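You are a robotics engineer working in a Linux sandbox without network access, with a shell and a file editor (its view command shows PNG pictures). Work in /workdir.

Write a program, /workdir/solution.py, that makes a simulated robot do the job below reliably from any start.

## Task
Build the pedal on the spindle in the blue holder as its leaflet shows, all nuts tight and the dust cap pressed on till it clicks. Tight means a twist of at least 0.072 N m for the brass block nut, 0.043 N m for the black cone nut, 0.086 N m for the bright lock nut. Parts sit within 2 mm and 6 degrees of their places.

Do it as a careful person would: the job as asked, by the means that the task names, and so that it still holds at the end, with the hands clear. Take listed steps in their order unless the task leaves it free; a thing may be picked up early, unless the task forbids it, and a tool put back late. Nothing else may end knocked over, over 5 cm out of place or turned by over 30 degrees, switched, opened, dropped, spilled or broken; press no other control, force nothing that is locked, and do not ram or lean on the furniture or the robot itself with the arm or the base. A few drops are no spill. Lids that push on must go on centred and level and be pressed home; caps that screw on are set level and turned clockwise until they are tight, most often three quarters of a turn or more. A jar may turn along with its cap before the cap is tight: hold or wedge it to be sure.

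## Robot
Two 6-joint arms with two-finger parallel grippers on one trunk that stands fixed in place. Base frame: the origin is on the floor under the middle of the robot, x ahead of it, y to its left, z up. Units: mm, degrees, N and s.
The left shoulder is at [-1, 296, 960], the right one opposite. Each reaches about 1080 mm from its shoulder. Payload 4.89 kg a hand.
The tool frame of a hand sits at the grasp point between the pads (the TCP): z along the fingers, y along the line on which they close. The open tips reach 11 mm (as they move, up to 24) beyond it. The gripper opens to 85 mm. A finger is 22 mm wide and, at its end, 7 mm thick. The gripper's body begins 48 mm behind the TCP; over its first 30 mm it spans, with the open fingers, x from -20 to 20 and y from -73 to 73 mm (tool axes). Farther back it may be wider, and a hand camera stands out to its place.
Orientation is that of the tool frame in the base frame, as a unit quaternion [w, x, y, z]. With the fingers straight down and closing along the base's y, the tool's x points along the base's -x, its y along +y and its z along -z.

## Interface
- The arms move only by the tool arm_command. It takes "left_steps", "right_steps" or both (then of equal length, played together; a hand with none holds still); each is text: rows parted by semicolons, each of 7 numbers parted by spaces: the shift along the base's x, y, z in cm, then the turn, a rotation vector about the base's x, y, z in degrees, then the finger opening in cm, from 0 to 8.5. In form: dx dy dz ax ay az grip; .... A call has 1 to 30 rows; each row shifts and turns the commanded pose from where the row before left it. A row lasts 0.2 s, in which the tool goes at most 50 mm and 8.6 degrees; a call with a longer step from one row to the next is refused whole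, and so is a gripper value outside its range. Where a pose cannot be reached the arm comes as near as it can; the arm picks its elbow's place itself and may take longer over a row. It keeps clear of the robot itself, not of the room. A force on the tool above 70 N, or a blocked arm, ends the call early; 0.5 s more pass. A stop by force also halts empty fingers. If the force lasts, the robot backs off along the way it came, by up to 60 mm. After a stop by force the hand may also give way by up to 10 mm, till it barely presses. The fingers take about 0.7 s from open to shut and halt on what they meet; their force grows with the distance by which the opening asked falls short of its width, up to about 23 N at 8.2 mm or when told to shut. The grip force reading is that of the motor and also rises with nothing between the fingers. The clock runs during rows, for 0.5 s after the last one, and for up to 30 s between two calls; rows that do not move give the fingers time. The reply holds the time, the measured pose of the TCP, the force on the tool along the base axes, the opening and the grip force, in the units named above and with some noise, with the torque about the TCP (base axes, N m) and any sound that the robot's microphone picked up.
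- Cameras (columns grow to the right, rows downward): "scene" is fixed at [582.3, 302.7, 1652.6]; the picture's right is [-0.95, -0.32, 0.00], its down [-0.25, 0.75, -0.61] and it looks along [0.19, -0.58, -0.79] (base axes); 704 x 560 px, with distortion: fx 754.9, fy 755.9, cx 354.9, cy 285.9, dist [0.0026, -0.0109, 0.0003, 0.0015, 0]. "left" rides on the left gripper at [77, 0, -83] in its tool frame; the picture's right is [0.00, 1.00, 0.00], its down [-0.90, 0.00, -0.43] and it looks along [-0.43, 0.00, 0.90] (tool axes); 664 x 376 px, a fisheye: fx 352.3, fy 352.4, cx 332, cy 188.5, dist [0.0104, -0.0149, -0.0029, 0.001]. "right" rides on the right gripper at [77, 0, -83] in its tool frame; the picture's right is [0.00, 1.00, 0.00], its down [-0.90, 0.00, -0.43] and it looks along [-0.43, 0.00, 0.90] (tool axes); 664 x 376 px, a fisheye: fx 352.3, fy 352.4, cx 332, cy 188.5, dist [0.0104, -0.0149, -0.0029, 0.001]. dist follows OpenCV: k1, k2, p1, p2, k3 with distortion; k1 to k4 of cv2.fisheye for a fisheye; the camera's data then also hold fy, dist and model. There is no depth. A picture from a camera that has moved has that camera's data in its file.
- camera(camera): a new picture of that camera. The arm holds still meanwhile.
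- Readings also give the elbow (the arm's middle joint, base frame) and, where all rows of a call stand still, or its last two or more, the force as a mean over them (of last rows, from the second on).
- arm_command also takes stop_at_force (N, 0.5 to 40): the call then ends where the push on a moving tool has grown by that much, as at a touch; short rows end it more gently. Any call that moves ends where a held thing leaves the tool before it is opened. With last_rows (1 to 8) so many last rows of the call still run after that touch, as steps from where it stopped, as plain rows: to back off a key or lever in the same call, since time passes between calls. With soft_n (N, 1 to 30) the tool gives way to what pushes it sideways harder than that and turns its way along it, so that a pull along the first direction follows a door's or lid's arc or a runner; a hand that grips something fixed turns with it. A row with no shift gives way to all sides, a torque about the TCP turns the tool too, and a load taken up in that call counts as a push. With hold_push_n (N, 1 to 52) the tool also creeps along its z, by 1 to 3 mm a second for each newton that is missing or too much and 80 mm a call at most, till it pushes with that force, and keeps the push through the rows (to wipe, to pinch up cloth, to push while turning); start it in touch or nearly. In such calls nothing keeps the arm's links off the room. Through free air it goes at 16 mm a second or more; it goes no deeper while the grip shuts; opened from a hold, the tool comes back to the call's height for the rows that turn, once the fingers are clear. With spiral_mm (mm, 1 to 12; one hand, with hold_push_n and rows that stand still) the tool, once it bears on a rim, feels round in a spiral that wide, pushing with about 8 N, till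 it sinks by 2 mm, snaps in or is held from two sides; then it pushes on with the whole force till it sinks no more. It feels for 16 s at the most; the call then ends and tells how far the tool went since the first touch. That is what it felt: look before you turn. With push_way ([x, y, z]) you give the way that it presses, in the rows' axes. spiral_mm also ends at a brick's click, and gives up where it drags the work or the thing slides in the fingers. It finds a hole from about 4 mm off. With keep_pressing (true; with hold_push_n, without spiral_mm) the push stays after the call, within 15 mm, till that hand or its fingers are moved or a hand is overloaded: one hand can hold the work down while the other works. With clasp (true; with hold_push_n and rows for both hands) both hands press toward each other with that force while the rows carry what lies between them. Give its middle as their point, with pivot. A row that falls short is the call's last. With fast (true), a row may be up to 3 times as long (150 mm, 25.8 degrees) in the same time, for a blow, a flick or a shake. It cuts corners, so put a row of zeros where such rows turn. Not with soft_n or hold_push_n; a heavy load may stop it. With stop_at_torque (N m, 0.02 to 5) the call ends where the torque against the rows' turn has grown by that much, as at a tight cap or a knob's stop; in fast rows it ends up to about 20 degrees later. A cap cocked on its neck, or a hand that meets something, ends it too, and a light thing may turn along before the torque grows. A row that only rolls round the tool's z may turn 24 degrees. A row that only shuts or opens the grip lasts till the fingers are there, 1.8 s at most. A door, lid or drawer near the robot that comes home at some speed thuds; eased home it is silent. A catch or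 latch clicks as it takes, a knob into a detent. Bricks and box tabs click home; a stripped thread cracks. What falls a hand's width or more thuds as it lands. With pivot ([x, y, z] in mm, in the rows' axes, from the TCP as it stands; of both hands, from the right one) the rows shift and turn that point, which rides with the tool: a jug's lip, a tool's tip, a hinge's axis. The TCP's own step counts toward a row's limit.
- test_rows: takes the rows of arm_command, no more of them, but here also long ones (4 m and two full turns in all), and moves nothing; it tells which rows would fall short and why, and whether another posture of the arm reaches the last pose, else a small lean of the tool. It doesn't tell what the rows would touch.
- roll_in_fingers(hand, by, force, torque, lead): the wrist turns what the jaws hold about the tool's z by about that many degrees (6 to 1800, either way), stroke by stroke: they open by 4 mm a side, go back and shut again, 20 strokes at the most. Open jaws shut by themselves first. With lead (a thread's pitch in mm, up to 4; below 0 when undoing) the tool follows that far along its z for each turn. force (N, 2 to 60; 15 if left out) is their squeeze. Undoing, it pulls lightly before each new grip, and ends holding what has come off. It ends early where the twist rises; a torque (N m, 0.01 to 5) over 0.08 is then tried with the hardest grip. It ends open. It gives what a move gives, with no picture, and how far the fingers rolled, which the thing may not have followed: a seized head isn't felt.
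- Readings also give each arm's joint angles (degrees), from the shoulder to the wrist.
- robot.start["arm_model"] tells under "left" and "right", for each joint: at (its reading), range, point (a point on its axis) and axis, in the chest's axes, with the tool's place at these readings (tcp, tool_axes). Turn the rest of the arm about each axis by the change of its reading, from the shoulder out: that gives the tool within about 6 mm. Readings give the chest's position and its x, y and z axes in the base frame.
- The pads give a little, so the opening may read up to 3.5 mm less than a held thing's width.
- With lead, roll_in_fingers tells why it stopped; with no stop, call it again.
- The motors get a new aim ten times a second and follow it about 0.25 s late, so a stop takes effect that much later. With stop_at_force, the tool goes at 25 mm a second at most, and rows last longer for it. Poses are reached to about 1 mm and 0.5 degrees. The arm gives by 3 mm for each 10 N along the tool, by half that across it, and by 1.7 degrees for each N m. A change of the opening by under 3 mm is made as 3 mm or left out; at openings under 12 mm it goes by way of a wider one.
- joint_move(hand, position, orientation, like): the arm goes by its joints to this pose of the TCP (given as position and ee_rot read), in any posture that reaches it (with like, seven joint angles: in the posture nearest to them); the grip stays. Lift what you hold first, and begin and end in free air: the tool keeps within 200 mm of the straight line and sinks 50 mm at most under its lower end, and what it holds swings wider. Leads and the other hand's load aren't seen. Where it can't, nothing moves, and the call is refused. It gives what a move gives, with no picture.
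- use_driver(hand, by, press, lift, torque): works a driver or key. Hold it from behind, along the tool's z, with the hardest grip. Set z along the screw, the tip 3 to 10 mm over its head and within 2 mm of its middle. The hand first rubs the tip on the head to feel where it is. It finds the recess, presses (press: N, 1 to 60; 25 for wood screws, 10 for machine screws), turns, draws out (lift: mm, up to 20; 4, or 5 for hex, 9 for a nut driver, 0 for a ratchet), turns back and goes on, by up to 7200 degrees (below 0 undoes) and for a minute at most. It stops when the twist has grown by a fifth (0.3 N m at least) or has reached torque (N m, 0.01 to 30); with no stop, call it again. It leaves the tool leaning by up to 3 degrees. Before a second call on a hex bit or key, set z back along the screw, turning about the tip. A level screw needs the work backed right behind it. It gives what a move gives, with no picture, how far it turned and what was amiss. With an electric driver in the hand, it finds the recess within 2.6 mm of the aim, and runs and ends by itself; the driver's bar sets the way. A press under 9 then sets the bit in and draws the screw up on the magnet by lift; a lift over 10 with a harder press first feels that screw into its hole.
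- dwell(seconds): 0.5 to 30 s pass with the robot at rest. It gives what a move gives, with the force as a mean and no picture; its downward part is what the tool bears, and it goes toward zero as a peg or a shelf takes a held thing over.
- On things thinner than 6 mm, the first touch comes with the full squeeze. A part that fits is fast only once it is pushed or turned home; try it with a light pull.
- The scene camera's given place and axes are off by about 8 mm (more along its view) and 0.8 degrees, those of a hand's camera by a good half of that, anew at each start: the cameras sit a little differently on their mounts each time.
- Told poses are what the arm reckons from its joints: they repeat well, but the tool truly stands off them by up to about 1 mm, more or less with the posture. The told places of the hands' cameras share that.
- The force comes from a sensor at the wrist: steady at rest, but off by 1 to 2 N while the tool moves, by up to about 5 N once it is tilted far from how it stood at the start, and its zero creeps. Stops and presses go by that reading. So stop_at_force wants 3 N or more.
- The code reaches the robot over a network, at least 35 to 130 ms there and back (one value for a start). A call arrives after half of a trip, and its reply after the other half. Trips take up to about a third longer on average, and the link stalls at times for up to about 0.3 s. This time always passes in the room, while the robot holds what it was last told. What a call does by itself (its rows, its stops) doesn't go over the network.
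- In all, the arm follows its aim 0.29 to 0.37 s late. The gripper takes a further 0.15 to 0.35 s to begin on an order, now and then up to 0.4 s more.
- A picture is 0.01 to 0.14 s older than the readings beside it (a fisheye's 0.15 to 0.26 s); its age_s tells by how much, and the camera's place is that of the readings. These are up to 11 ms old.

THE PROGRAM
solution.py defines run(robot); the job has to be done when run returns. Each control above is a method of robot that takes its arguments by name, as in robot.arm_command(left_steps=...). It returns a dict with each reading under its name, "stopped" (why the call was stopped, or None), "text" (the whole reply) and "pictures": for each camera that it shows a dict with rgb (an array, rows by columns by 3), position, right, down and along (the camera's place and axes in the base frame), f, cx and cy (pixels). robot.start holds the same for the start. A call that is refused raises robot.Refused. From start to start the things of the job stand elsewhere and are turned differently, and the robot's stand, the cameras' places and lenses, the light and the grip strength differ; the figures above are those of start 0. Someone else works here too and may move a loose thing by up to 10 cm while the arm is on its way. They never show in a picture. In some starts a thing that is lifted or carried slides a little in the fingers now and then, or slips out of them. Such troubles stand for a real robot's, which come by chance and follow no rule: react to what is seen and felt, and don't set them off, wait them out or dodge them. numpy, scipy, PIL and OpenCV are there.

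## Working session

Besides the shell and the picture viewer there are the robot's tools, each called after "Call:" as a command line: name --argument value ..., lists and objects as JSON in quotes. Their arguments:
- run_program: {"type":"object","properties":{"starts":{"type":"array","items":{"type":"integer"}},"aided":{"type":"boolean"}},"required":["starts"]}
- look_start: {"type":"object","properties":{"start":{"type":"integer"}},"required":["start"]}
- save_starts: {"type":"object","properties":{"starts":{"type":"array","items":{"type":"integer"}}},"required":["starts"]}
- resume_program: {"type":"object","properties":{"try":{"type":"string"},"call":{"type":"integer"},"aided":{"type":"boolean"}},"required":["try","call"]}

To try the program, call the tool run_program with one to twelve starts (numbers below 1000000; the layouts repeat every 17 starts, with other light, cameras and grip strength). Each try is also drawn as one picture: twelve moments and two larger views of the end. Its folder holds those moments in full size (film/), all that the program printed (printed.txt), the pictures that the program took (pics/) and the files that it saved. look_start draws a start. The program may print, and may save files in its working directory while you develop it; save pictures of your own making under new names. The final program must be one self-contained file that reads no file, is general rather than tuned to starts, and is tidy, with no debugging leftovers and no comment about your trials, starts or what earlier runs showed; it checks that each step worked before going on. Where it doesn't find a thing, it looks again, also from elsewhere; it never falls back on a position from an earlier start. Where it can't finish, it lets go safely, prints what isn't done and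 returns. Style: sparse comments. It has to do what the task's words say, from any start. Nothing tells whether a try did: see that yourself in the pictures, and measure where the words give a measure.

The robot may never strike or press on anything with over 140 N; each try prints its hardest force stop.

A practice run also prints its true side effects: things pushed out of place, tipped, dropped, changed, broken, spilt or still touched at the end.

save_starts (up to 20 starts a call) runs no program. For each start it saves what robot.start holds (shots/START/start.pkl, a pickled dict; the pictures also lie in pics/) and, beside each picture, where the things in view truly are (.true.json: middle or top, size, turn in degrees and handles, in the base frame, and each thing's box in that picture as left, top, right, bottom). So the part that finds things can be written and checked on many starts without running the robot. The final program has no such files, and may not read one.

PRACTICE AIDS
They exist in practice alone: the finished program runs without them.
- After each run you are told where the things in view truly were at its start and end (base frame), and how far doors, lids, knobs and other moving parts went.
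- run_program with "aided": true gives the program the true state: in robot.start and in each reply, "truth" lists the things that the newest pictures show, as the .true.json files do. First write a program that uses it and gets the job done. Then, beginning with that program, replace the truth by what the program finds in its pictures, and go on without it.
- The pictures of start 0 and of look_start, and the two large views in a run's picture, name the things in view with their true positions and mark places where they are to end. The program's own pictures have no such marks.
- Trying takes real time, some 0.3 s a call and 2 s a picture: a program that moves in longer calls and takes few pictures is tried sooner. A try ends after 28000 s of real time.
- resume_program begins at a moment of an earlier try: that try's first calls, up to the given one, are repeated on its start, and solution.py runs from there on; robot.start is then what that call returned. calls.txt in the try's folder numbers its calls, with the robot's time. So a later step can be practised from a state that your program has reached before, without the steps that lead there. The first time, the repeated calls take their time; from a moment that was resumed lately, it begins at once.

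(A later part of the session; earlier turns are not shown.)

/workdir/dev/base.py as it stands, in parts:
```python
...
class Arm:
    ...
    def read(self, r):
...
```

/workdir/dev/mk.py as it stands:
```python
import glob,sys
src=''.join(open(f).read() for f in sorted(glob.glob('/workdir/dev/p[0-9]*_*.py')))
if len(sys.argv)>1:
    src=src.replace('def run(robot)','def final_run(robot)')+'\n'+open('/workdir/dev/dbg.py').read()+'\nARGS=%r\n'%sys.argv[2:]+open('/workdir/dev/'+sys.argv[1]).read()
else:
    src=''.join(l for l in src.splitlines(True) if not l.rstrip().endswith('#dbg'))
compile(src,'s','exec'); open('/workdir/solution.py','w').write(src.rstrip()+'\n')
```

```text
truly, at the end (base frame, mm): dust seal middle [675.0, -364.0, 772.0], turned -83.0 degrees; ball cage middle [580.0, -518.0, 759.0], turned -102.0 degrees; ball cage middle [716.0, -480.0, 759.0], turned -102.0 degrees; pedal cup middle [628.0, -595.0, 762.0], turned -102.0 degrees; pedal cup middle [642.0, -531.0, 758.0], turned -102.0 degrees; pedal cage frame middle [550.0, -380.0, 751.0], turned -109.0 degrees; chrome barrel middle [540.0, -299.0, 792.0], turned -69.0 degrees; tread block middle [774.0, -337.0, 781.0], turned 45.0 degrees; tread block middle [359.0, -217.0, 751.0], turned -88.0 degrees; outer end plate middle [570.0, -183.0, 759.0], turned -69.0 degrees; spindle washer middle [680.0, -476.0, 810.0], turned -85.0 degrees; brass block nut middle [443.0, -200.0, 761.0], turned -69.0 degrees; brass block nut middle [464.0, -256.0, 761.0], turned -69.0 degrees; black cone nut middle [702.0, -544.0, 761.0], turned -102.0 degrees; bright lock nut middle [755.0, -611.0, 760.0], turned -102.0 degrees; black dust cap middle [763.0, -386.0, 752.0], turned 74.0 degrees
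asher
  choose washer 312 (0.0, 15.8, 'pitch', -35, 'on pad', array([-7.5,  0. , -2.4]), 93, 25.8, array([0., 0., 1.]))
  pre washer [0.06 0.29 0.  ] 0.92
  width 16.1 15.8 [-0.59 -0.24 -0.03] [-0.07  2.58  2.62]
  DROP washer 3 [ 680.85 -475.49  893.1 ] call 245
  !! 246 ['heard: thud']
Trying again: dropped on purpose
  home 0.49 0.18
  dropped [(0.73, [680.0, -476.0, 749.0], 0.61), (0.28, [675.0, -361.0, 766.0], 0.45), (0.12, [233.0, -68.0, 742.0], 0.1), (0.11, [991.0, -623.0, 738.0], 0.14), (0.11, [892.0, -581.0, 739.0], 0.09), (0.09, [893.0, -558.0, 742.0], 0.09), (0.08, [1014.0, -725.0, 743.0], 0.2), (0.07, [267.0, -115.0, 740.0], 0.2)]
  inspect washer [ 679.92 -475.43  749.33] [-0.17  0.66 -0.08] tilt 1.1 [0.58, 0.58] 0.58
  choose washer 312 (16.6, 15.8, 'pitch', -18, 'on pad', array([-10. ,   0. ,   0.3]), 90, 25.8, array([0., 0., 1.]))
  pre washer [-0.2   0.14  0.  ] 0.71
  width 15.1 15.8 [1.04 0.54 0.08] [0.15 2.02 3.74]
                                                                                                                                                                                                                                                                                                                                                                                                                                                                                                                                                                                                                                                                                                                                                                                                                                                                                                                                                                                                                                                                                                                                                                                                                                                                                                                                                                                                                                                                                                           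                                                 
 0 ['seal fitted', 'washer in hand: True at 347']

start 84: the program ran to its end; ended at 537 s after 348 calls; force stops 0; side effects: pd plate is still touched; picture: runs/074_start84/film.png
truly, at the start (base frame, mm): dust seal middle [536.0, -561.0, 759.0], turned -110.0 degrees; ball cage middle [558.0, -500.0, 759.0], turned -110.0 degrees; ball cage middle [698.0, -482.0, 759.0], turned -110.0 degrees; pedal cup middle [595.0, -583.0, 762.0], turned -110.0 degrees; pedal cup middle [617.0, -522.0, 758.0], turned -110.0 degrees; pedal cage frame middle [873.0, -274.0, 751.0], turned 172.0 degrees; chrome barrel middle [695.0, -252.0, 792.0], turned -90.0 degrees; tread block middle [585.0, -267.0, 781.0], turned -8.0 degrees; tread block middle [855.0, -397.0, 781.0], turned -131.0 degrees; outer end plate middle [765.0, -155.0, 759.0], turned -90.0 degrees; spindle washer middle [653.0, -604.0, 758.0], turned -110.0 degrees; brass block nut middle [640.0, -125.0, 761.0], turned -90.0 degrees; brass block nut middle [640.0, -185.0, 761.0], turned -90.0 degrees; black cone nut middle [675.0, -543.0, 761.0], turned -110.0 degrees; bright lock nut middle [717.0, -617.0, 760.0], turned -110.0 degrees; black dust cap middle [828.0, -327.0, 752.0], turned 80.0 degrees
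truly, at the end (base frame, mm): dust seal middle [536.0, -561.0, 759.0], turned -110.0 degrees; ball cage middle [558.0, -500.0, 759.0], turned -110.0 degrees; ball cage middle [698.0, -482.0, 759.0], turned -110.0 degrees; pedal cup middle [595.0, -583.0, 762.0], turned -110.0 degrees; pedal cup middle [617.0, -522.0, 758.0], turned -110.0 degrees; pedal cage frame middle [874.0, -274.0, 751.0], turned 172.0 degrees; chrome barrel middle [695.0, -252.0, 792.0], turned -90.0 degrees; tread block middle [585.0, -267.0, 781.0], turned -8.0 degrees; tread block middle [855.0, -397.0, 781.0], turned -131.0 degrees; outer end plate middle [494.0, -365.0, 801.0], turned 1.0 degrees; spindle washer middle [653.0, -604.0, 758.0], turned -110.0 degrees; brass block nut middle [640.0, -125.0, 761.0], turned -90.0 degrees; brass block nut middle [640.0, -185.0, 761.0], turned -90.0 degrees; black cone nut middle [675.0, -543.0, 761.0], turned -110.0 degrees; bright lock nut middle [717.0, -617.0, 760.0], turned -110.0 degrees; black dust cap middle [496.0, -94.0, 752.0], turned 5.0 degrees
 dropped [(0.68, [749.0, -275.0, 751.0], 0.84), (0.08, [763.0, -147.0, 748.0], 0.14), (0.08, [760.0, -134.0, 750.0], 0.16), (0.08, [766.0, -166.0, 748.0], 0.12), (0.08, [665.0, 130.0, 734.0], 0.27)]
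  inspect end plate [ 748.76 -274.78  750.85] [ 0.14  0.25 -0.52] tilt 8.8 [0.64] 0.64
  choose end plate 0 None
  choose end plate 556 (7.4, 72, 'pitch', -3, 'on pad', array([ 5., -0., -4.]), 16, 82, array([0., 0., 1.]))
  pre end plate [0.1 0.2 0. ] 0.66
  width 72.0 72 [0.31 0.49 0.14] [0.14 0.28 0.08]
  inhand [-0.28  0.14  0.  ] [-0.2 -0.7] 0.74 [-0.28  0.14  0.  ] [-0.2 -0.7] 0.74
  set [-0.01 -0.34  2.46] tilt 3.0 0.0
  inspect end plate [ 493.73 -364.98  741.  ] [-0.77  0.08  0.  ] tilt 0.0 [0.74] 0.74
  choose end plate 20 (11.3, 27.8, 'pitch', 0, 'on pad', array([ 0. ,  0. , -0.3]), 1, 37.8, array([0., 0., 1.]))
  pre end plate [ 0.43 -0.15  0.  ] 0.77
  width 28.2 27.8 [-0.66 -0.07 -0.64] [ 0.08 -0.33  0.88]
                                                                                                                                                                                                                                                                                                                                                                                                                                                                                                                                                                                                                                                                                                                                                                                                                                                                                                                                                                                                                                                                                                                                                                                                                                                                                                                                                                                                                                                                                                                                                            
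 6 ['dust cap in hand: True at 197', 'end plate in hand: True at 348']

start 86: the program ran to its end; ended at 721 s after 480 calls; force stops 0; side effects: none; picture: runs/074_start86/film.png
truly, at the start (base frame, mm): dust seal middle [460.0, -609.0, 759.0], turned -95.0 degrees; ball cage middle [466.0, -544.0, 759.0], turned -95.0 degrees; ball cage middle [595.0, -490.0, 759.0], turned -95.0 degrees; pedal cup middle [523.0, -614.0, 762.0], turned -95.0 degrees; pedal cup middle [528.0, -549.0, 758.0], turned -95.0 degrees; pedal cage frame middle [744.0, -386.0, 790.0], turned -127.0 degrees; chrome barrel middle [635.0, -255.0, 792.0], turned -98.0 degrees; tread block middle [835.0, -397.0, 781.0], turned -145.0 degrees; tread block middle [729.0, -364.0, 754.0], turned -37.0 degrees; outer end plate middle [718.0, -169.0, 759.0], turned -98.0 degrees; spindle washer middle [585.0, -619.0, 758.0], turned -95.0 degrees; brass block nut middle [598.0, -121.0, 761.0], turned -98.0 degrees; brass block nut middle [590.0, -181.0, 761.0], turned -98.0 degrees; black cone nut middle [590.0, -554.0, 761.0], turned -95.0 degrees; bright lock nut middle [651.0, -614.0, 760.0], turned -95.0 degrees; black dust cap middle [678.0, -140.0, 761.0], turned 67.0 degrees
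truly, at the end (base frame, mm): 
1.]))
  pre dust cap [-0.12 -0.15  0.  ] 0.72
  width 26.1 25.8 [-0.19 -0.77 -0.07] [-0.11 -0.23  0.84]
  DROP dust cap 3 [ 676.14 -253.09  887.1 ] call 345
  !! 346 ['heard: thud']
Trying again: dropped on purpose
  missing dust cap [([670.0, -256.0, 763.0], 0.56), ([671.0, -256.0, 763.0], 0.5), ([674.0, -365.0, 761.0], 0.31), ([937.0, -402.0, 755.0], 0.3)]
  inspect dust cap [ 669.74 -255.51  762.43] [ 0.18  0.17 -0.38] tilt 89.8 [0.54, 0.41, 0.56] 0.56
  choose dust cap 285 None
  choose dust cap 1644 (4.3, 25.8, 'pitch', -90, 'on pad', array([-2.8,  0. , -9. ]), -9, 35.8, array([0., 0., 1.]))
  pre dust cap [ 0.14 -0.13  0.  ] 0.36
  width 26.1 25.8 [ 0.33 -0.7   0.09] [-0.47 -0.17  0.46]
  inhand [-1.36  0.29 -0.  ] [ 0.4 -0. ] 0.53 [0.   0.31 2.2 ] [-0.2  0. ] 0.63
  set [ 0.24 -0.24 -1.29] tilt 24.0 0.0
  inspect dust cap [ 447.48 -265.42  752.97] [2.89 9.16 0.13] tilt 90.0 [0.2, 0.21, 0.29] 0.29
                                                                                                                                                                                                                                                                                                                                                                                                                                                                                                                                                                                                                                                                                                                                                                                                                                                                                                                                                                                                                                                                                                                                                                                                                                                                                                                                                                                                                                                                                                      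                                                      
 9 ['brass nut in hand: True at 316', "STOPPED SystemExit('call or time limit')"]

start 88: the program ran to its end; ended at 671 s after 458 calls; force stops 0; side effects: pd washer is still touched; picture: runs/074_start88/film.png
truly, at the start (base frame, mm): dust seal middle [664.0, -631.0, 759.0], turned -92.0 degrees; ball cage middle [665.0, -566.0, 759.0], turned -92.0 degrees; ball cage middle [792.0, -504.0, 759.0], turned -92.0 degrees; pedal cup middle [727.0, -632.0, 762.0], turned -92.0 degrees; pedal cup middle [728.0, -567.0, 758.0], turned -92.0 degrees; pedal cage frame middle [858.0, -327.0, 790.0], turned 125.0 degrees; chrome barrel middle [729.0, -250.0, 792.0], turned -90.0 degrees; tread block middle [559.0, -463.0, 781.0], turned 144.0 degrees; tread block middle [854.0, -103.0, 790.0], turned 98.0 degrees; outer end plate middle [798.0, -153.0, 759.0], turned -90.0 degrees; spindle washer middle [789.0, -634.0, 758.0], turned -92.0 degrees; brass block nut middle [673.0, -123.0, 761.0], turned -90.0 degrees; brass block nut middle [673.0, -183.0, 761.0], turned -90.0 degrees; black cone nut middle [790.0, -569.0, 761.0], turned -92.0 degrees; bright lock nut middle [854.0, -626.0, 760.0], turned -92.0 degrees; black dust cap middle [599.0, -368.0, 752.0], turned 92.0 degrees
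truly, at the end (base frame, mm): dust seal middle [664.0, -631.0, 759.0], turned -92.0 degrees; ball cage middle [665.0, -566.0, 759.0], turned -92.0 degrees; ball cage middle [792.0, -504.0, 759.0], turned -92.0 degrees; pedal cup middle [727.0, -632.0, 762.0], turned -92.0 degrees; pedal cup middle [728.0, -567.0, 758.0], turned -92.0 degrees; pedal cage frame middle [858.0, -327.0, 790.0], turned 125.0 degrees; chrome barrel middle [540.0, -270.0, 780.0], turned -144.0 degrees; tread block middle [559.0, -463.0, 781.0], turned 144.0 degrees; tread block middle [854.0, -103.0, 790.0], turned 98.0 degrees; outer end plate middle [798.0, -153.0, 759.0], turned -90.0 degrees; spindle washer middle [711.0, -465.0, 801.0], turned 36.0 degrees; brass block nut middle [673.0, -123.0, 761.0], turned -90.0 degrees; brass block nut middle [673.0, -183.0, 761.0], turned -90.0 degrees; black cone nut middle [790.0, -569.0, 761.0], turned -92.0 degrees; bright lock nut middle [854.0, -626.0, 760.0], turned -92.0 degrees; black dust cap middle [599.0, -368.0, 752.0], turned 92.0 degrees
, 15.8, 'pitch', -10, 'on pad', array([-8.8, -0. ,  0.4]), -105, 25.8, array([0., 0., 1.]))
  pre washer [-0.07 -0.37  0.  ] 0.78
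  width 14.8 15.8 [ 0.11  0.73 -0.17] [-0.86  0.07  2.77]
  !! 360 ['stopped in row 5 (right hand): the held thing left the tool; the commanded pose is now the measured one']
Trying again: the washer has left the fingers
  home 0.4 0.15
  dropped [(0.85, [711.0, -465.0, 741.0], 0.85), (0.17, [540.0, -292.0, 742.0], 0.09), (0.15, [539.0, -258.0, 739.0], 0.09), (0.09, [748.0, -269.0, 749.0], 0.17), (0.09, [762.0, 134.0, 740.0], 0.15), (0.08, [885.0, -45.0, 741.0], 0.1), (0.07, [653.0, 55.0, 739.0], 0.17)]
  inspect washer [ 711.09 -465.18  741.04] [-0.24 -0.02  0.  ] tilt 0.0 [0.6] 0.6
  choose washer 312 (16.3, 15.8, 'pitch', -10, 'on pad', array([-8.8,  0. ,  0.4]), -75, 25.8, array([0., 0., 1.]))
  pre washer [ 0.51 -0.24  0.  ] 0.76
  width 15.1 15.8 [ 0.57  0.17 -0.52] [-0.13 -0.08  0.23]
                                                                                                                                                                                                                                                                                                                                                                                                                                                                                                                                                                                                                                                                                                                                                                                                                                                                                                                                                                                                                                                                                                                                                                                                                                                                                                                                                                                                                                                                                                                                                            
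 5 ['barrel in hand: True at 186', 'washer in hand: True at 458']

start 89: the program ran to its end; ended at 677 s after 460 calls; force stops 0; side effects: pd cup is still touched; picture: runs/074_start89/film.png
truly, at the start (base frame, mm): dust seal middle [691.0, -578.0, 759.0], turned -81.0 degrees; ball cage middle [681.0, -514.0, 759.0], turned -81.0 degrees; ball cage middle [794.0, -429.0, 759.0], turned -81.0 degrees; pedal cup middle [753.0, -568.0, 762.0], turned -81.0 degrees; pedal cup middle [743.0, -503.0, 758.0], turned -81.0 degrees; pedal cage frame middle [747.0, -191.0, 753.0], turned -3.0 degrees; chrome barrel middle [741.0, -207.0, 792.0], turned -92.0 degrees; tread block middle [593.0, -115.0, 781.0], turned -94.0 degrees; tread block middle [872.0, -63.0, 790.0], turned 103.0 degrees; outer end plate middle [814.0, -112.0, 759.0], turned -92.0 degrees; spindle washer middle [815.0, -558.0, 758.0], turned -81.0 degrees; brass block nut middle [690.0, -78.0, 761.0], turned -92.0 degrees; brass block nut middle [688.0, -138.0, 761.0], turned -92.0 degrees; black cone nut middle [804.0, -494.0, 761.0], turned -81.0 degrees; bright lock nut middle [877.0, -537.0, 760.0], turned -81.0 degrees; black dust cap middle [844.0, -332.0, 752.0], turned -53.0 degrees
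truly, at the end (base frame, mm): dust seal middle [775.0, -315.0, 772.0], turned -94.0 degrees; ball cage middle [681.0, -514.0, 759.0], turned -81.0 degrees; ball cage middle [794.0, -429.0, 759.0], turned -79.0 degrees; pedal cup middle [753.0, -568.0, 762.0], turned -81.0 degrees; pedal cup middle [588.0, -315.0, 805.0], turned -54.0 degrees; pedal cage frame middle [747.0, -191.0, 753.0], turned -3.0 degrees; chrome barrel middle [741.0, -207.0, 792.0], turned -92.0 degrees; tread block middle [593.0, -115.0, 781.0], turned -94.0 degrees; tread block middle [872.0, -63.0, 790.0], turned 103.0 degrees; outer end plate middle [814.0, -112.0, 759.0], turned -92.0 degrees; spindle washer middle [815.0, -558.0, 758.0], turned -81.0 degrees; brass block nut middle [690.0, -78.0, 761.0], turned -92.0 degrees; brass block nut middle [688.0, -138.0, 761.0], turned -92.0 degrees; black cone nut middle [804.0, -494.0, 761.0], turned -81.0 degrees; bright lock nut middle [877.0, -537.0, 760.0], turned -81.0 degrees; black dust cap middle [844.0, -332.0, 752.0], turned -53.0 degrees
0.27), (0.16, [992.0, 78.0, 758.0], 0.27), (0.16, [812.0, 176.0, 751.0], 0.13), (0.14, [774.0, -310.0, 768.0], 0.34), (0.12, [776.0, -318.0, 773.0], 0.37), (0.11, [987.0, -500.0, 758.0], 0.2)]
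  inspect upper cup [ 586.84 -317.94  747.41] [0.56 0.56 0.07] tilt 57.0 [0.36, 0.24, 0.37] 0.37
  choose upper cup 0 None
  choose upper cup 336 (2.7, 22, 'pitch', 47, 'on pad', array([ 3.4, -0. ,  0.6]), 53, 32, array([0., 0., 1.]))
  pre upper cup [-0.67 -0.21  0.  ] 0.47
  width 22.4 22 [ 0.49 -0.17 -0.75] [-1.65 -0.23  0.76]
  inhand [ 1.87  0.38 -0.  ] [0. 0.] 0.45 [-2.14  0.47 -0.  ] [13. -0.] 0.52
  set [-0.24  0.61  0.23] tilt 0.0 0.0
  inspect upper cup [ 588.74 -314.3   745.7 ] [-1.99  0.48  0.  ] tilt 0.0 [0.62, 0.29] 0.61
  choose upper cup 192 (0.0, 22, 'pitch', -35, 'on pad', array([-10.2,   0. ,   1.3]), 90, 32, array([0., 0., 1.]))
  pre upper cup [-0.31 -0.11  0.  ] 0.4
  width 21.2 22 [-0.43  0.29 -0.39] [-4.83  1.26  1.05]
                                                                                                                                                                                                                                                                                                                                                                                                                                                                                                                                                                                                                                                                                                                                                                                                                                                                                                                                                                                                                                                                                                                                                                                                                                                                                                                                                                                                                                                                                                                                                            
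 1 ['seal fitted', 'upper cup in hand: True at 460']

start 90: the program ran to its end; ended at 538 s after 365 calls; force stops 0; side effects: pd lock is still touched; picture: runs/074_start90/film.png
truly, at the start (base frame, mm): dust seal middle [621.0, -572.0, 759.0], turned -90.0 degrees; ball cage middle [621.0, -507.0, 759.0], turned -90.0 degrees; ball cage middle [746.0, -443.0, 759.0], turned -90.0 degrees; pedal cup middle [684.0, -572.0, 762.0], turned -90.0 degrees; pedal cup middle [684.0, -507.0, 758.0], turned -90.0 degrees; pedal cage frame middle [849.0, -161.0, 770.0], turned -85.0 degrees; chrome barrel middle [623.0, -195.0, 792.0], turned -91.0 degrees; tread block middle [600.0, -244.0, 751.0], turned -9.0 degrees; tread block middle [844.0, -254.0, 781.0], turned 152.0 degrees; outer end plate middle [696.0, -100.0, 759.0], turned -91.0 degrees; spindle washer middle [746.0, -573.0, 758.0], turned -90.0 degrees; brass block nut middle [571.0, -67.0, 761.0], turned -91.0 degrees; brass block nut middle [570.0, -127.0, 761.0], turned -91.0 degrees; black cone nut middle [746.0, -508.0, 761.0], turned -90.0 degrees; bright lock nut middle [811.0, -563.0, 760.0], turned -90.0 degrees; black dust cap middle [573.0, -362.0, 752.0], turned -161.0 degrees
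truly, at the end (base frame, mm): dust seal middle [621.0, -572.0, 759.0], turned -90.0 degrees; ball cage middle [621.0, -507.0, 759.0], turned -90.0 degrees; ball cage middle [746.0, -443.0, 759.0], turned -90.0 degrees; pedal cup middle [684.0, -572.0, 762.0], turned -90.0 degrees; pedal cup middle [490.0, -314.0, 745.0], turned 88.0 degrees; pedal cage frame middle [849.0, -161.0, 770.0], turned -85.0 degrees; chrome barrel middle [623.0, -195.0, 792.0], turned -91.0 degrees; tread block middle [600.0, -244.0, 751.0], turned -9.0 degrees; tread block middle [844.0, -254.0, 781.0], turned 152.0 degrees; outer end plate middle [696.0, -100.0, 759.0], turned -91.0 degrees; brass block nut middle [571.0, -67.0, 761.0], turned -91.0 degrees; brass block nut middle [570.0, -127.0, 761.0], turned -91.0 degrees; black cone nut middle [746.0, -508.0, 761.0], turned -90.0 degrees; bright lock nut middle [445.0, -227.0, 803.0], turned -118.0 degrees; black dust cap middle [573.0, -362.0, 752.0], turned -161.0 degrees; block board middle [670.0, -134.0, 754.0], turned -91.0 degrees
41), (0.13, [982.0, 68.0, 742.0], 0.25), (0.13, [608.0, 102.0, 742.0], 0.23), (0.12, [997.0, 88.0, 751.0], 0.23), (0.12, [958.0, 28.0, 741.0], 0.19)]
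  inspect lock nut [ 738.81 -431.23  754.44] [0.37 0.12 0.03] tilt 89.5 [0.55, 0.55] 0.55
  choose lock nut 0 None
  choose lock nut 218 (8.3, 13.799999999999999, 'pitch', 89, 'on pad', array([ 6.5, -0. , -4.8]), 128, 23.799999999999997, array([0., 0., 1.]))
  pre lock nut [-0.06 -0.53  0.  ] 0.48
  width 13.5 13.799999999999999 [ 0.67 -0.43  0.24] [ 0.14  0.01 -0.22]
  inhand [-0.24  0.29 -0.  ] [0. 0.] 0.6 [-0.24  0.29 -0.  ] [ 0.1 -0. ] 0.6
  set [0.22 0.08 0.92] tilt 41.0 0.0
  inspect lock nut [ 444.84 -227.12  742.6 ] [ 0.79 -2.56  0.  ] tilt 0.0 [0.66] 0.62
  choose lock nut 96 (1.7, 12, 'pitch', -35, 'on pad', array([-8.7, -0. , -1. ]), 62, 22, array([0., 0., 1.]))
  pre lock nut [ 0.14 -0.31  0.  ] 0.51
  width 12.0 12 [-0.88  0.75  0.86] [-0.89  0.19 -2.08]
                                                                                                                                                                                                                                                                                                                                                                                                                                                                                                                                                                                                                                                                                                                                                                                                                                                                                                                                                                                                                                                                                                                                                                                                                                                                                                                                                                                                                                                                                                                                                            
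 3 ['upper cup in hand: True at 218', 'lock nut in hand: True at 365']

start 92: the program ran to its end; ended at 685 s after 480 calls; force stops 0; side effects: none; picture: runs/074_start92/film.png
truly, at the start (base frame, mm): dust seal middle [714.0, -512.0, 759.0], turned -97.0 degrees; ball cage middle [723.0, -448.0, 759.0], turned -97.0 degrees; ball cage middle [855.0, -399.0, 759.0], turned -97.0 degrees; pedal cup middle [777.0, -520.0, 762.0], turned -97.0 degrees; pedal cup middle [785.0, -456.0, 758.0], turned -97.0 degrees; pedal cage frame middle [603.0, -56.0, 790.0], turned 177.0 degrees; chrome barrel middle [765.0, -156.0, 792.0], turned -90.0 degrees; tread block middle [615.0, -275.0, 781.0], turned 164.0 degrees; tread block middle [698.0, -297.0, 781.0], turned 112.0 degrees; outer end plate middle [836.0, -59.0, 759.0], turned -90.0 degrees; spindle washer middle [838.0, -528.0, 758.0], turned -97.0 degrees; brass block nut middle [711.0, -29.0, 761.0], turned -90.0 degrees; brass block nut middle [711.0, -89.0, 761.0], turned -90.0 degrees; black cone nut middle [847.0, -463.0, 761.0], turned -97.0 degrees; bright lock nut middle [904.0, -526.0, 760.0], turned -97.0 degrees; black dust cap middle [617.0, -188.0, 752.0], turned -58.0 degrees
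truly, at the end (base frame, mm): dust seal middle [714.0, -512.0, 759.0], turned -97.0 degrees; ball cage middle [722.0, -448.0, 759.0], turned -97.0 degrees; ball cage middle [855.0, -399.0, 759.0], turned -97.0 degrees; pedal cup middle [777.0, -520.0, 762.0], turned -97.0 degrees; pedal cup middle [785.0, -456.0, 758.0], turned -97.0 degrees; pedal cage frame middle [603.0, -56.0, 790.0], turned 177.0 degrees; chrome barrel middle [766.0, -155.0, 792.0], turned -90.0 degrees; tread block middle [615.0, -275.0, 781.0], turned 164.0 degrees; tread block middle [698.0, -297.0, 781.0], turned 112.0 degrees; outer end plate middle [547.0, -355.0, 741.0], turned 90.0 degrees; spindle washer middle [838.0, -528.0, 758.0], turned -97.0 degrees; brass block nut middle [711.0, -28.0, 761.0], turned -90.0 degrees; brass block nut middle [711.0, -88.0, 761.0], turned -90.0 degrees; black cone nut middle [804.0, -325.0, 746.0], turned 102.0 degrees; bright lock nut middle [904.0, -526.0, 760.0], turned -97.0 degrees; black dust cap middle [617.0, -188.0, 752.0], turned -58.0 degrees
  0.3  -0.47] tilt 86.4 [0.57, 0.56] 0.57
  choose cone nut 0 None
  choose cone nut 206 None
  drag cone nut True [ 0.15  0.34 13.31] [40.    0.01  0.  ] 0.00011459665254114654
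  inspect cone nut [ 804.15 -323.78  746.28] [0.08 0.12 0.14] tilt 85.1 [0.5, 0.52] 0.52
  home 0.57 0.16
  dropped [(0.68, [804.0, -324.0, 746.0], 0.58), (0.29, [833.0, -82.0, 751.0], 0.24), (0.28, [834.0, -51.0, 756.0], 0.23), (0.22, [884.0, -17.0, 757.0], 0.11), (0.17, [841.0, -30.0, 758.0], 0.18), (0.17, [920.0, -18.0, 758.0], 0.15), (0.17, [1084.0, -495.0, 746.0], 0.21), (0.16, [980.0, -203.0, 745.0], 0.25)]
  inspect cone nut [ 804.27 -324.    746.32] [ 0.24 -0.03  0.34] tilt 84.7 [0.57, 0.59] 0.59
  choose cone nut 0 None
  choose cone nut 220 None
  drag cone nut True [-0.05  0.33 13.16] [40.    0.01  0.  ] 0.00011459665254114654
  inspect cone nut [ 804.2  -323.82  746.2 ] [-0.07  0.18 -0.12] tilt 85.2 [0.54, 0.54] 0.54
                                                                                                                                                                                                                                                                                                                                                                                                                                                                                                                                                                                                                                                                                                                                                                                                                                                                                                                                                                                                                                                                                                                                                                                                                                                                                                                                                                                                                                                                                                                                                            
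 4 ['end plate in hand: True at 194', "STOPPED SystemExit('call or time limit')"]

start 95: the program ran to its end; ended at 660 s after 421 calls; force stops 0; side effects: pd barrel is still touched; picture: runs/074_start95/film.png
truly, at the start (base frame, mm): dust seal middle [644.0, -526.0, 759.0], turned -91.0 degrees; ball cage middle [645.0, -461.0, 759.0], turned -91.0 degrees; ball cage middle [770.0, -398.0, 759.0], turned -91.0 degrees; pedal cup middle [707.0, -527.0, 762.0], turned -91.0 degrees; pedal cup middle [708.0, -462.0, 758.0], turned -91.0 degrees; pedal cage frame middle [646.0, -110.0, 790.0], turned -146.0 degrees; chrome barrel middle [795.0, -152.0, 792.0], turned -90.0 degrees; tread block middle [914.0, -6.0, 790.0], turned -35.0 degrees; tread block middle [921.0, -216.0, 781.0], turned 175.0 degrees; outer end plate middle [865.0, -55.0, 759.0], turned -90.0 degrees; spindle washer middle [769.0, -528.0, 758.0], turned -91.0 degrees; brass block nut middle [740.0, -25.0, 761.0], turned -90.0 degrees; brass block nut middle [740.0, -85.0, 761.0], turned -90.0 degrees; black cone nut middle [770.0, -463.0, 761.0], turned -91.0 degrees; bright lock nut middle [834.0, -518.0, 760.0], turned -91.0 degrees; black dust cap middle [984.0, -266.0, 752.0], turned 65.0 degrees
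truly, at the end (base frame, mm): 
  choose barrel 336 (0.5, 16, 'pitch', -15, 'on pad', array([-8.3,  0. , 19.4]), 90, 26, array([0., 0., 1.]))
  pre barrel [-1.95 -1.26  0.  ] 0.37
  width 15.6 16 [-0.37 -0.27 -0.16] [ 0.53 -0.28  0.47]
  DROP barrel 3 [ 809.49 -208.41  852.5 ] call 324
  !! 325 ['heard: thud']
Trying again: dropped on purpose
  home 0.45 0.12
  dropped [(0.67, [780.0, -158.0, 757.0], 0.41), (0.62, [760.0, -127.0, 758.0], 0.16), (0.53, [796.0, -186.0, 747.0], 0.19), (0.32, [979.0, 39.0, 751.0], 0.21), (0.32, [956.0, 40.0, 749.0], 0.26), (0.28, [984.0, 75.0, 748.0], 0.35), (0.27, [956.0, -50.0, 752.0], 0.27), (0.26, [1037.0, -406.0, 757.0], 0.36)]
  inspect barrel [ 779.24 -158.61  758.16] [-0.57 -0.66  1.23] tilt 89.2 [0.49] 0.49
  choose barrel 2382 (9.9, 16.0, 'pitch', -56, 'on pad', array([-19.8,   0. ,  14.4]), -58, 26.0, array([0., 0., 1.]))
  pre barrel [0.65 0.85 0.  ] 0.46
  width 16.3 16.0 [ 0.18 -0.42 -0.06] [0.02 0.24 0.43]
                                                                                                                                                                                                                                                                                                                                                                                                                                                                                                                                                                                                                                                                                                                                                                                                                                                                                                                                                                                                                                                                                                                                                                                                                                                                                                                                                                                                                                                                                      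                                                                      
 2 ['washer in hand: True at 305', 'barrel in hand: True at 421']
```

```bash
cd /workdir/dev; python mk.py; grep -n "dbg" ../solution.py | head; wc ../solution.py; diff ../solution.py old/v14/solution.py
```

```text
  2306  15357 119587 ../solution.py
1031c1031
<         self.sightings, self.misses = [], []  # since it was last held: where it seemed to be, and the grasps that failed
---
>         self.sightings = []  # where it seemed to be since it was last in the hand
1437d1436
< SQUASHED = 0.75  # how little the soft seal may hold the fingers back
1587d1585
<         options = [(cost + 12 * sum(abs(miss.pitch - grasp.pitch) < 9 for miss in part.misses), T, grasp) for cost, T, grasp in options]
1663c1661
<         return self.arm.width > self.arm.grip + (SQUASHED if self.held.shape is SEAL else 2.5)
---
>         return self.arm.width > self.arm.grip + 2.5
1690,1691c1688
<         if not (arm.grip + SQUASHED if shape is SEAL else grasp.width - 2.6) <= arm.width <= grasp.width + 2.6:
<             part.misses.append(grasp)
---
>         if abs(arm.width - grasp.width) > 2.6:
1698c1695
<         self.held, self.grasp, part.sightings, part.misses = part, grasp, [], []
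---
>         self.held, self.grasp, part.sightings = part, grasp, []
1861c1858
<         most = 0 if part.shape in NUTS + (CAP,) else min(70 if part.shape is SEAL else 13, max(top - seat[2, 3] - 3, 0))
---
>         most = 0 if part.shape in NUTS + (CAP,) else min(13, max(top - seat[2, 3] - 3, 0))
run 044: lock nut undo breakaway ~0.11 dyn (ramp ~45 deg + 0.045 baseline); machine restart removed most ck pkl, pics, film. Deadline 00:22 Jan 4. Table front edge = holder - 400
run 045 (aided x7; 47,50,49,48): nut angle truth vs roll_in_fingers; new inward spots OK; 47 took 1724 calls (check)
run 047 tidy (52,54-57,59,63-68): 8/12; 64,65 OOM-killed in survey (4 GB shared) ; 55,63 frame leaned after 1st block. 59 cone truth -31 (check), 56 one 70 N stop
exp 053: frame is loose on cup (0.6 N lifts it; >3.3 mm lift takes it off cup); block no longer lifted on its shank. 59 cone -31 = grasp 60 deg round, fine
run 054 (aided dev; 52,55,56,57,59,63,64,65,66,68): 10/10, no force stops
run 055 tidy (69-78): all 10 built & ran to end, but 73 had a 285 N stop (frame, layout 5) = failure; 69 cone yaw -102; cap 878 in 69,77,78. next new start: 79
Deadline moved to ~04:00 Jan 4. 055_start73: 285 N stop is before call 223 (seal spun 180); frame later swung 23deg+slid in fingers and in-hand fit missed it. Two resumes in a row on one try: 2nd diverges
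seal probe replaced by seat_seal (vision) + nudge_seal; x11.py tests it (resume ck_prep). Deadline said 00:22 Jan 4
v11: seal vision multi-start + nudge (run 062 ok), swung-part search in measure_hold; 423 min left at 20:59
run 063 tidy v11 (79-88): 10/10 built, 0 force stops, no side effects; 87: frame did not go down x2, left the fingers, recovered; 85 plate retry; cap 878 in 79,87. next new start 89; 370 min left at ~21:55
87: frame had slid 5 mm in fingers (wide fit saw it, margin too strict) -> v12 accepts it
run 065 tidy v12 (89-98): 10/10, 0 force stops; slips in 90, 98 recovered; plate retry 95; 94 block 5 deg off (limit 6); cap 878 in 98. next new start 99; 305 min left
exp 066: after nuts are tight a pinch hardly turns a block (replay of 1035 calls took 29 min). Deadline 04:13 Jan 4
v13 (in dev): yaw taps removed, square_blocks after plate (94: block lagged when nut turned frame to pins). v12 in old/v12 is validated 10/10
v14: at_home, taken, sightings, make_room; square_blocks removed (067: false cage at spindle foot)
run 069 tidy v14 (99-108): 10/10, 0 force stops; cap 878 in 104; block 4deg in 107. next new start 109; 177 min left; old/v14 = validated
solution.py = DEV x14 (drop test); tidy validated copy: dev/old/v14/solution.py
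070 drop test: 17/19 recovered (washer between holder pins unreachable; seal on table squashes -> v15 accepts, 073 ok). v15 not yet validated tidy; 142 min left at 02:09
```

```bash
cd /workdir; python -c "import ast;ast.parse(open('solution.py').read())" && cp solution.py dev/old/v15/solution.py; free -m; df -h /workdir | tail -1
```

```text
               total        used        free      shared  buff/cache   available
Mem:            3984         409        3379          13         459        3574
Swap:              0           0           0
/dev/vda        252G   18G   64G  22% /
```

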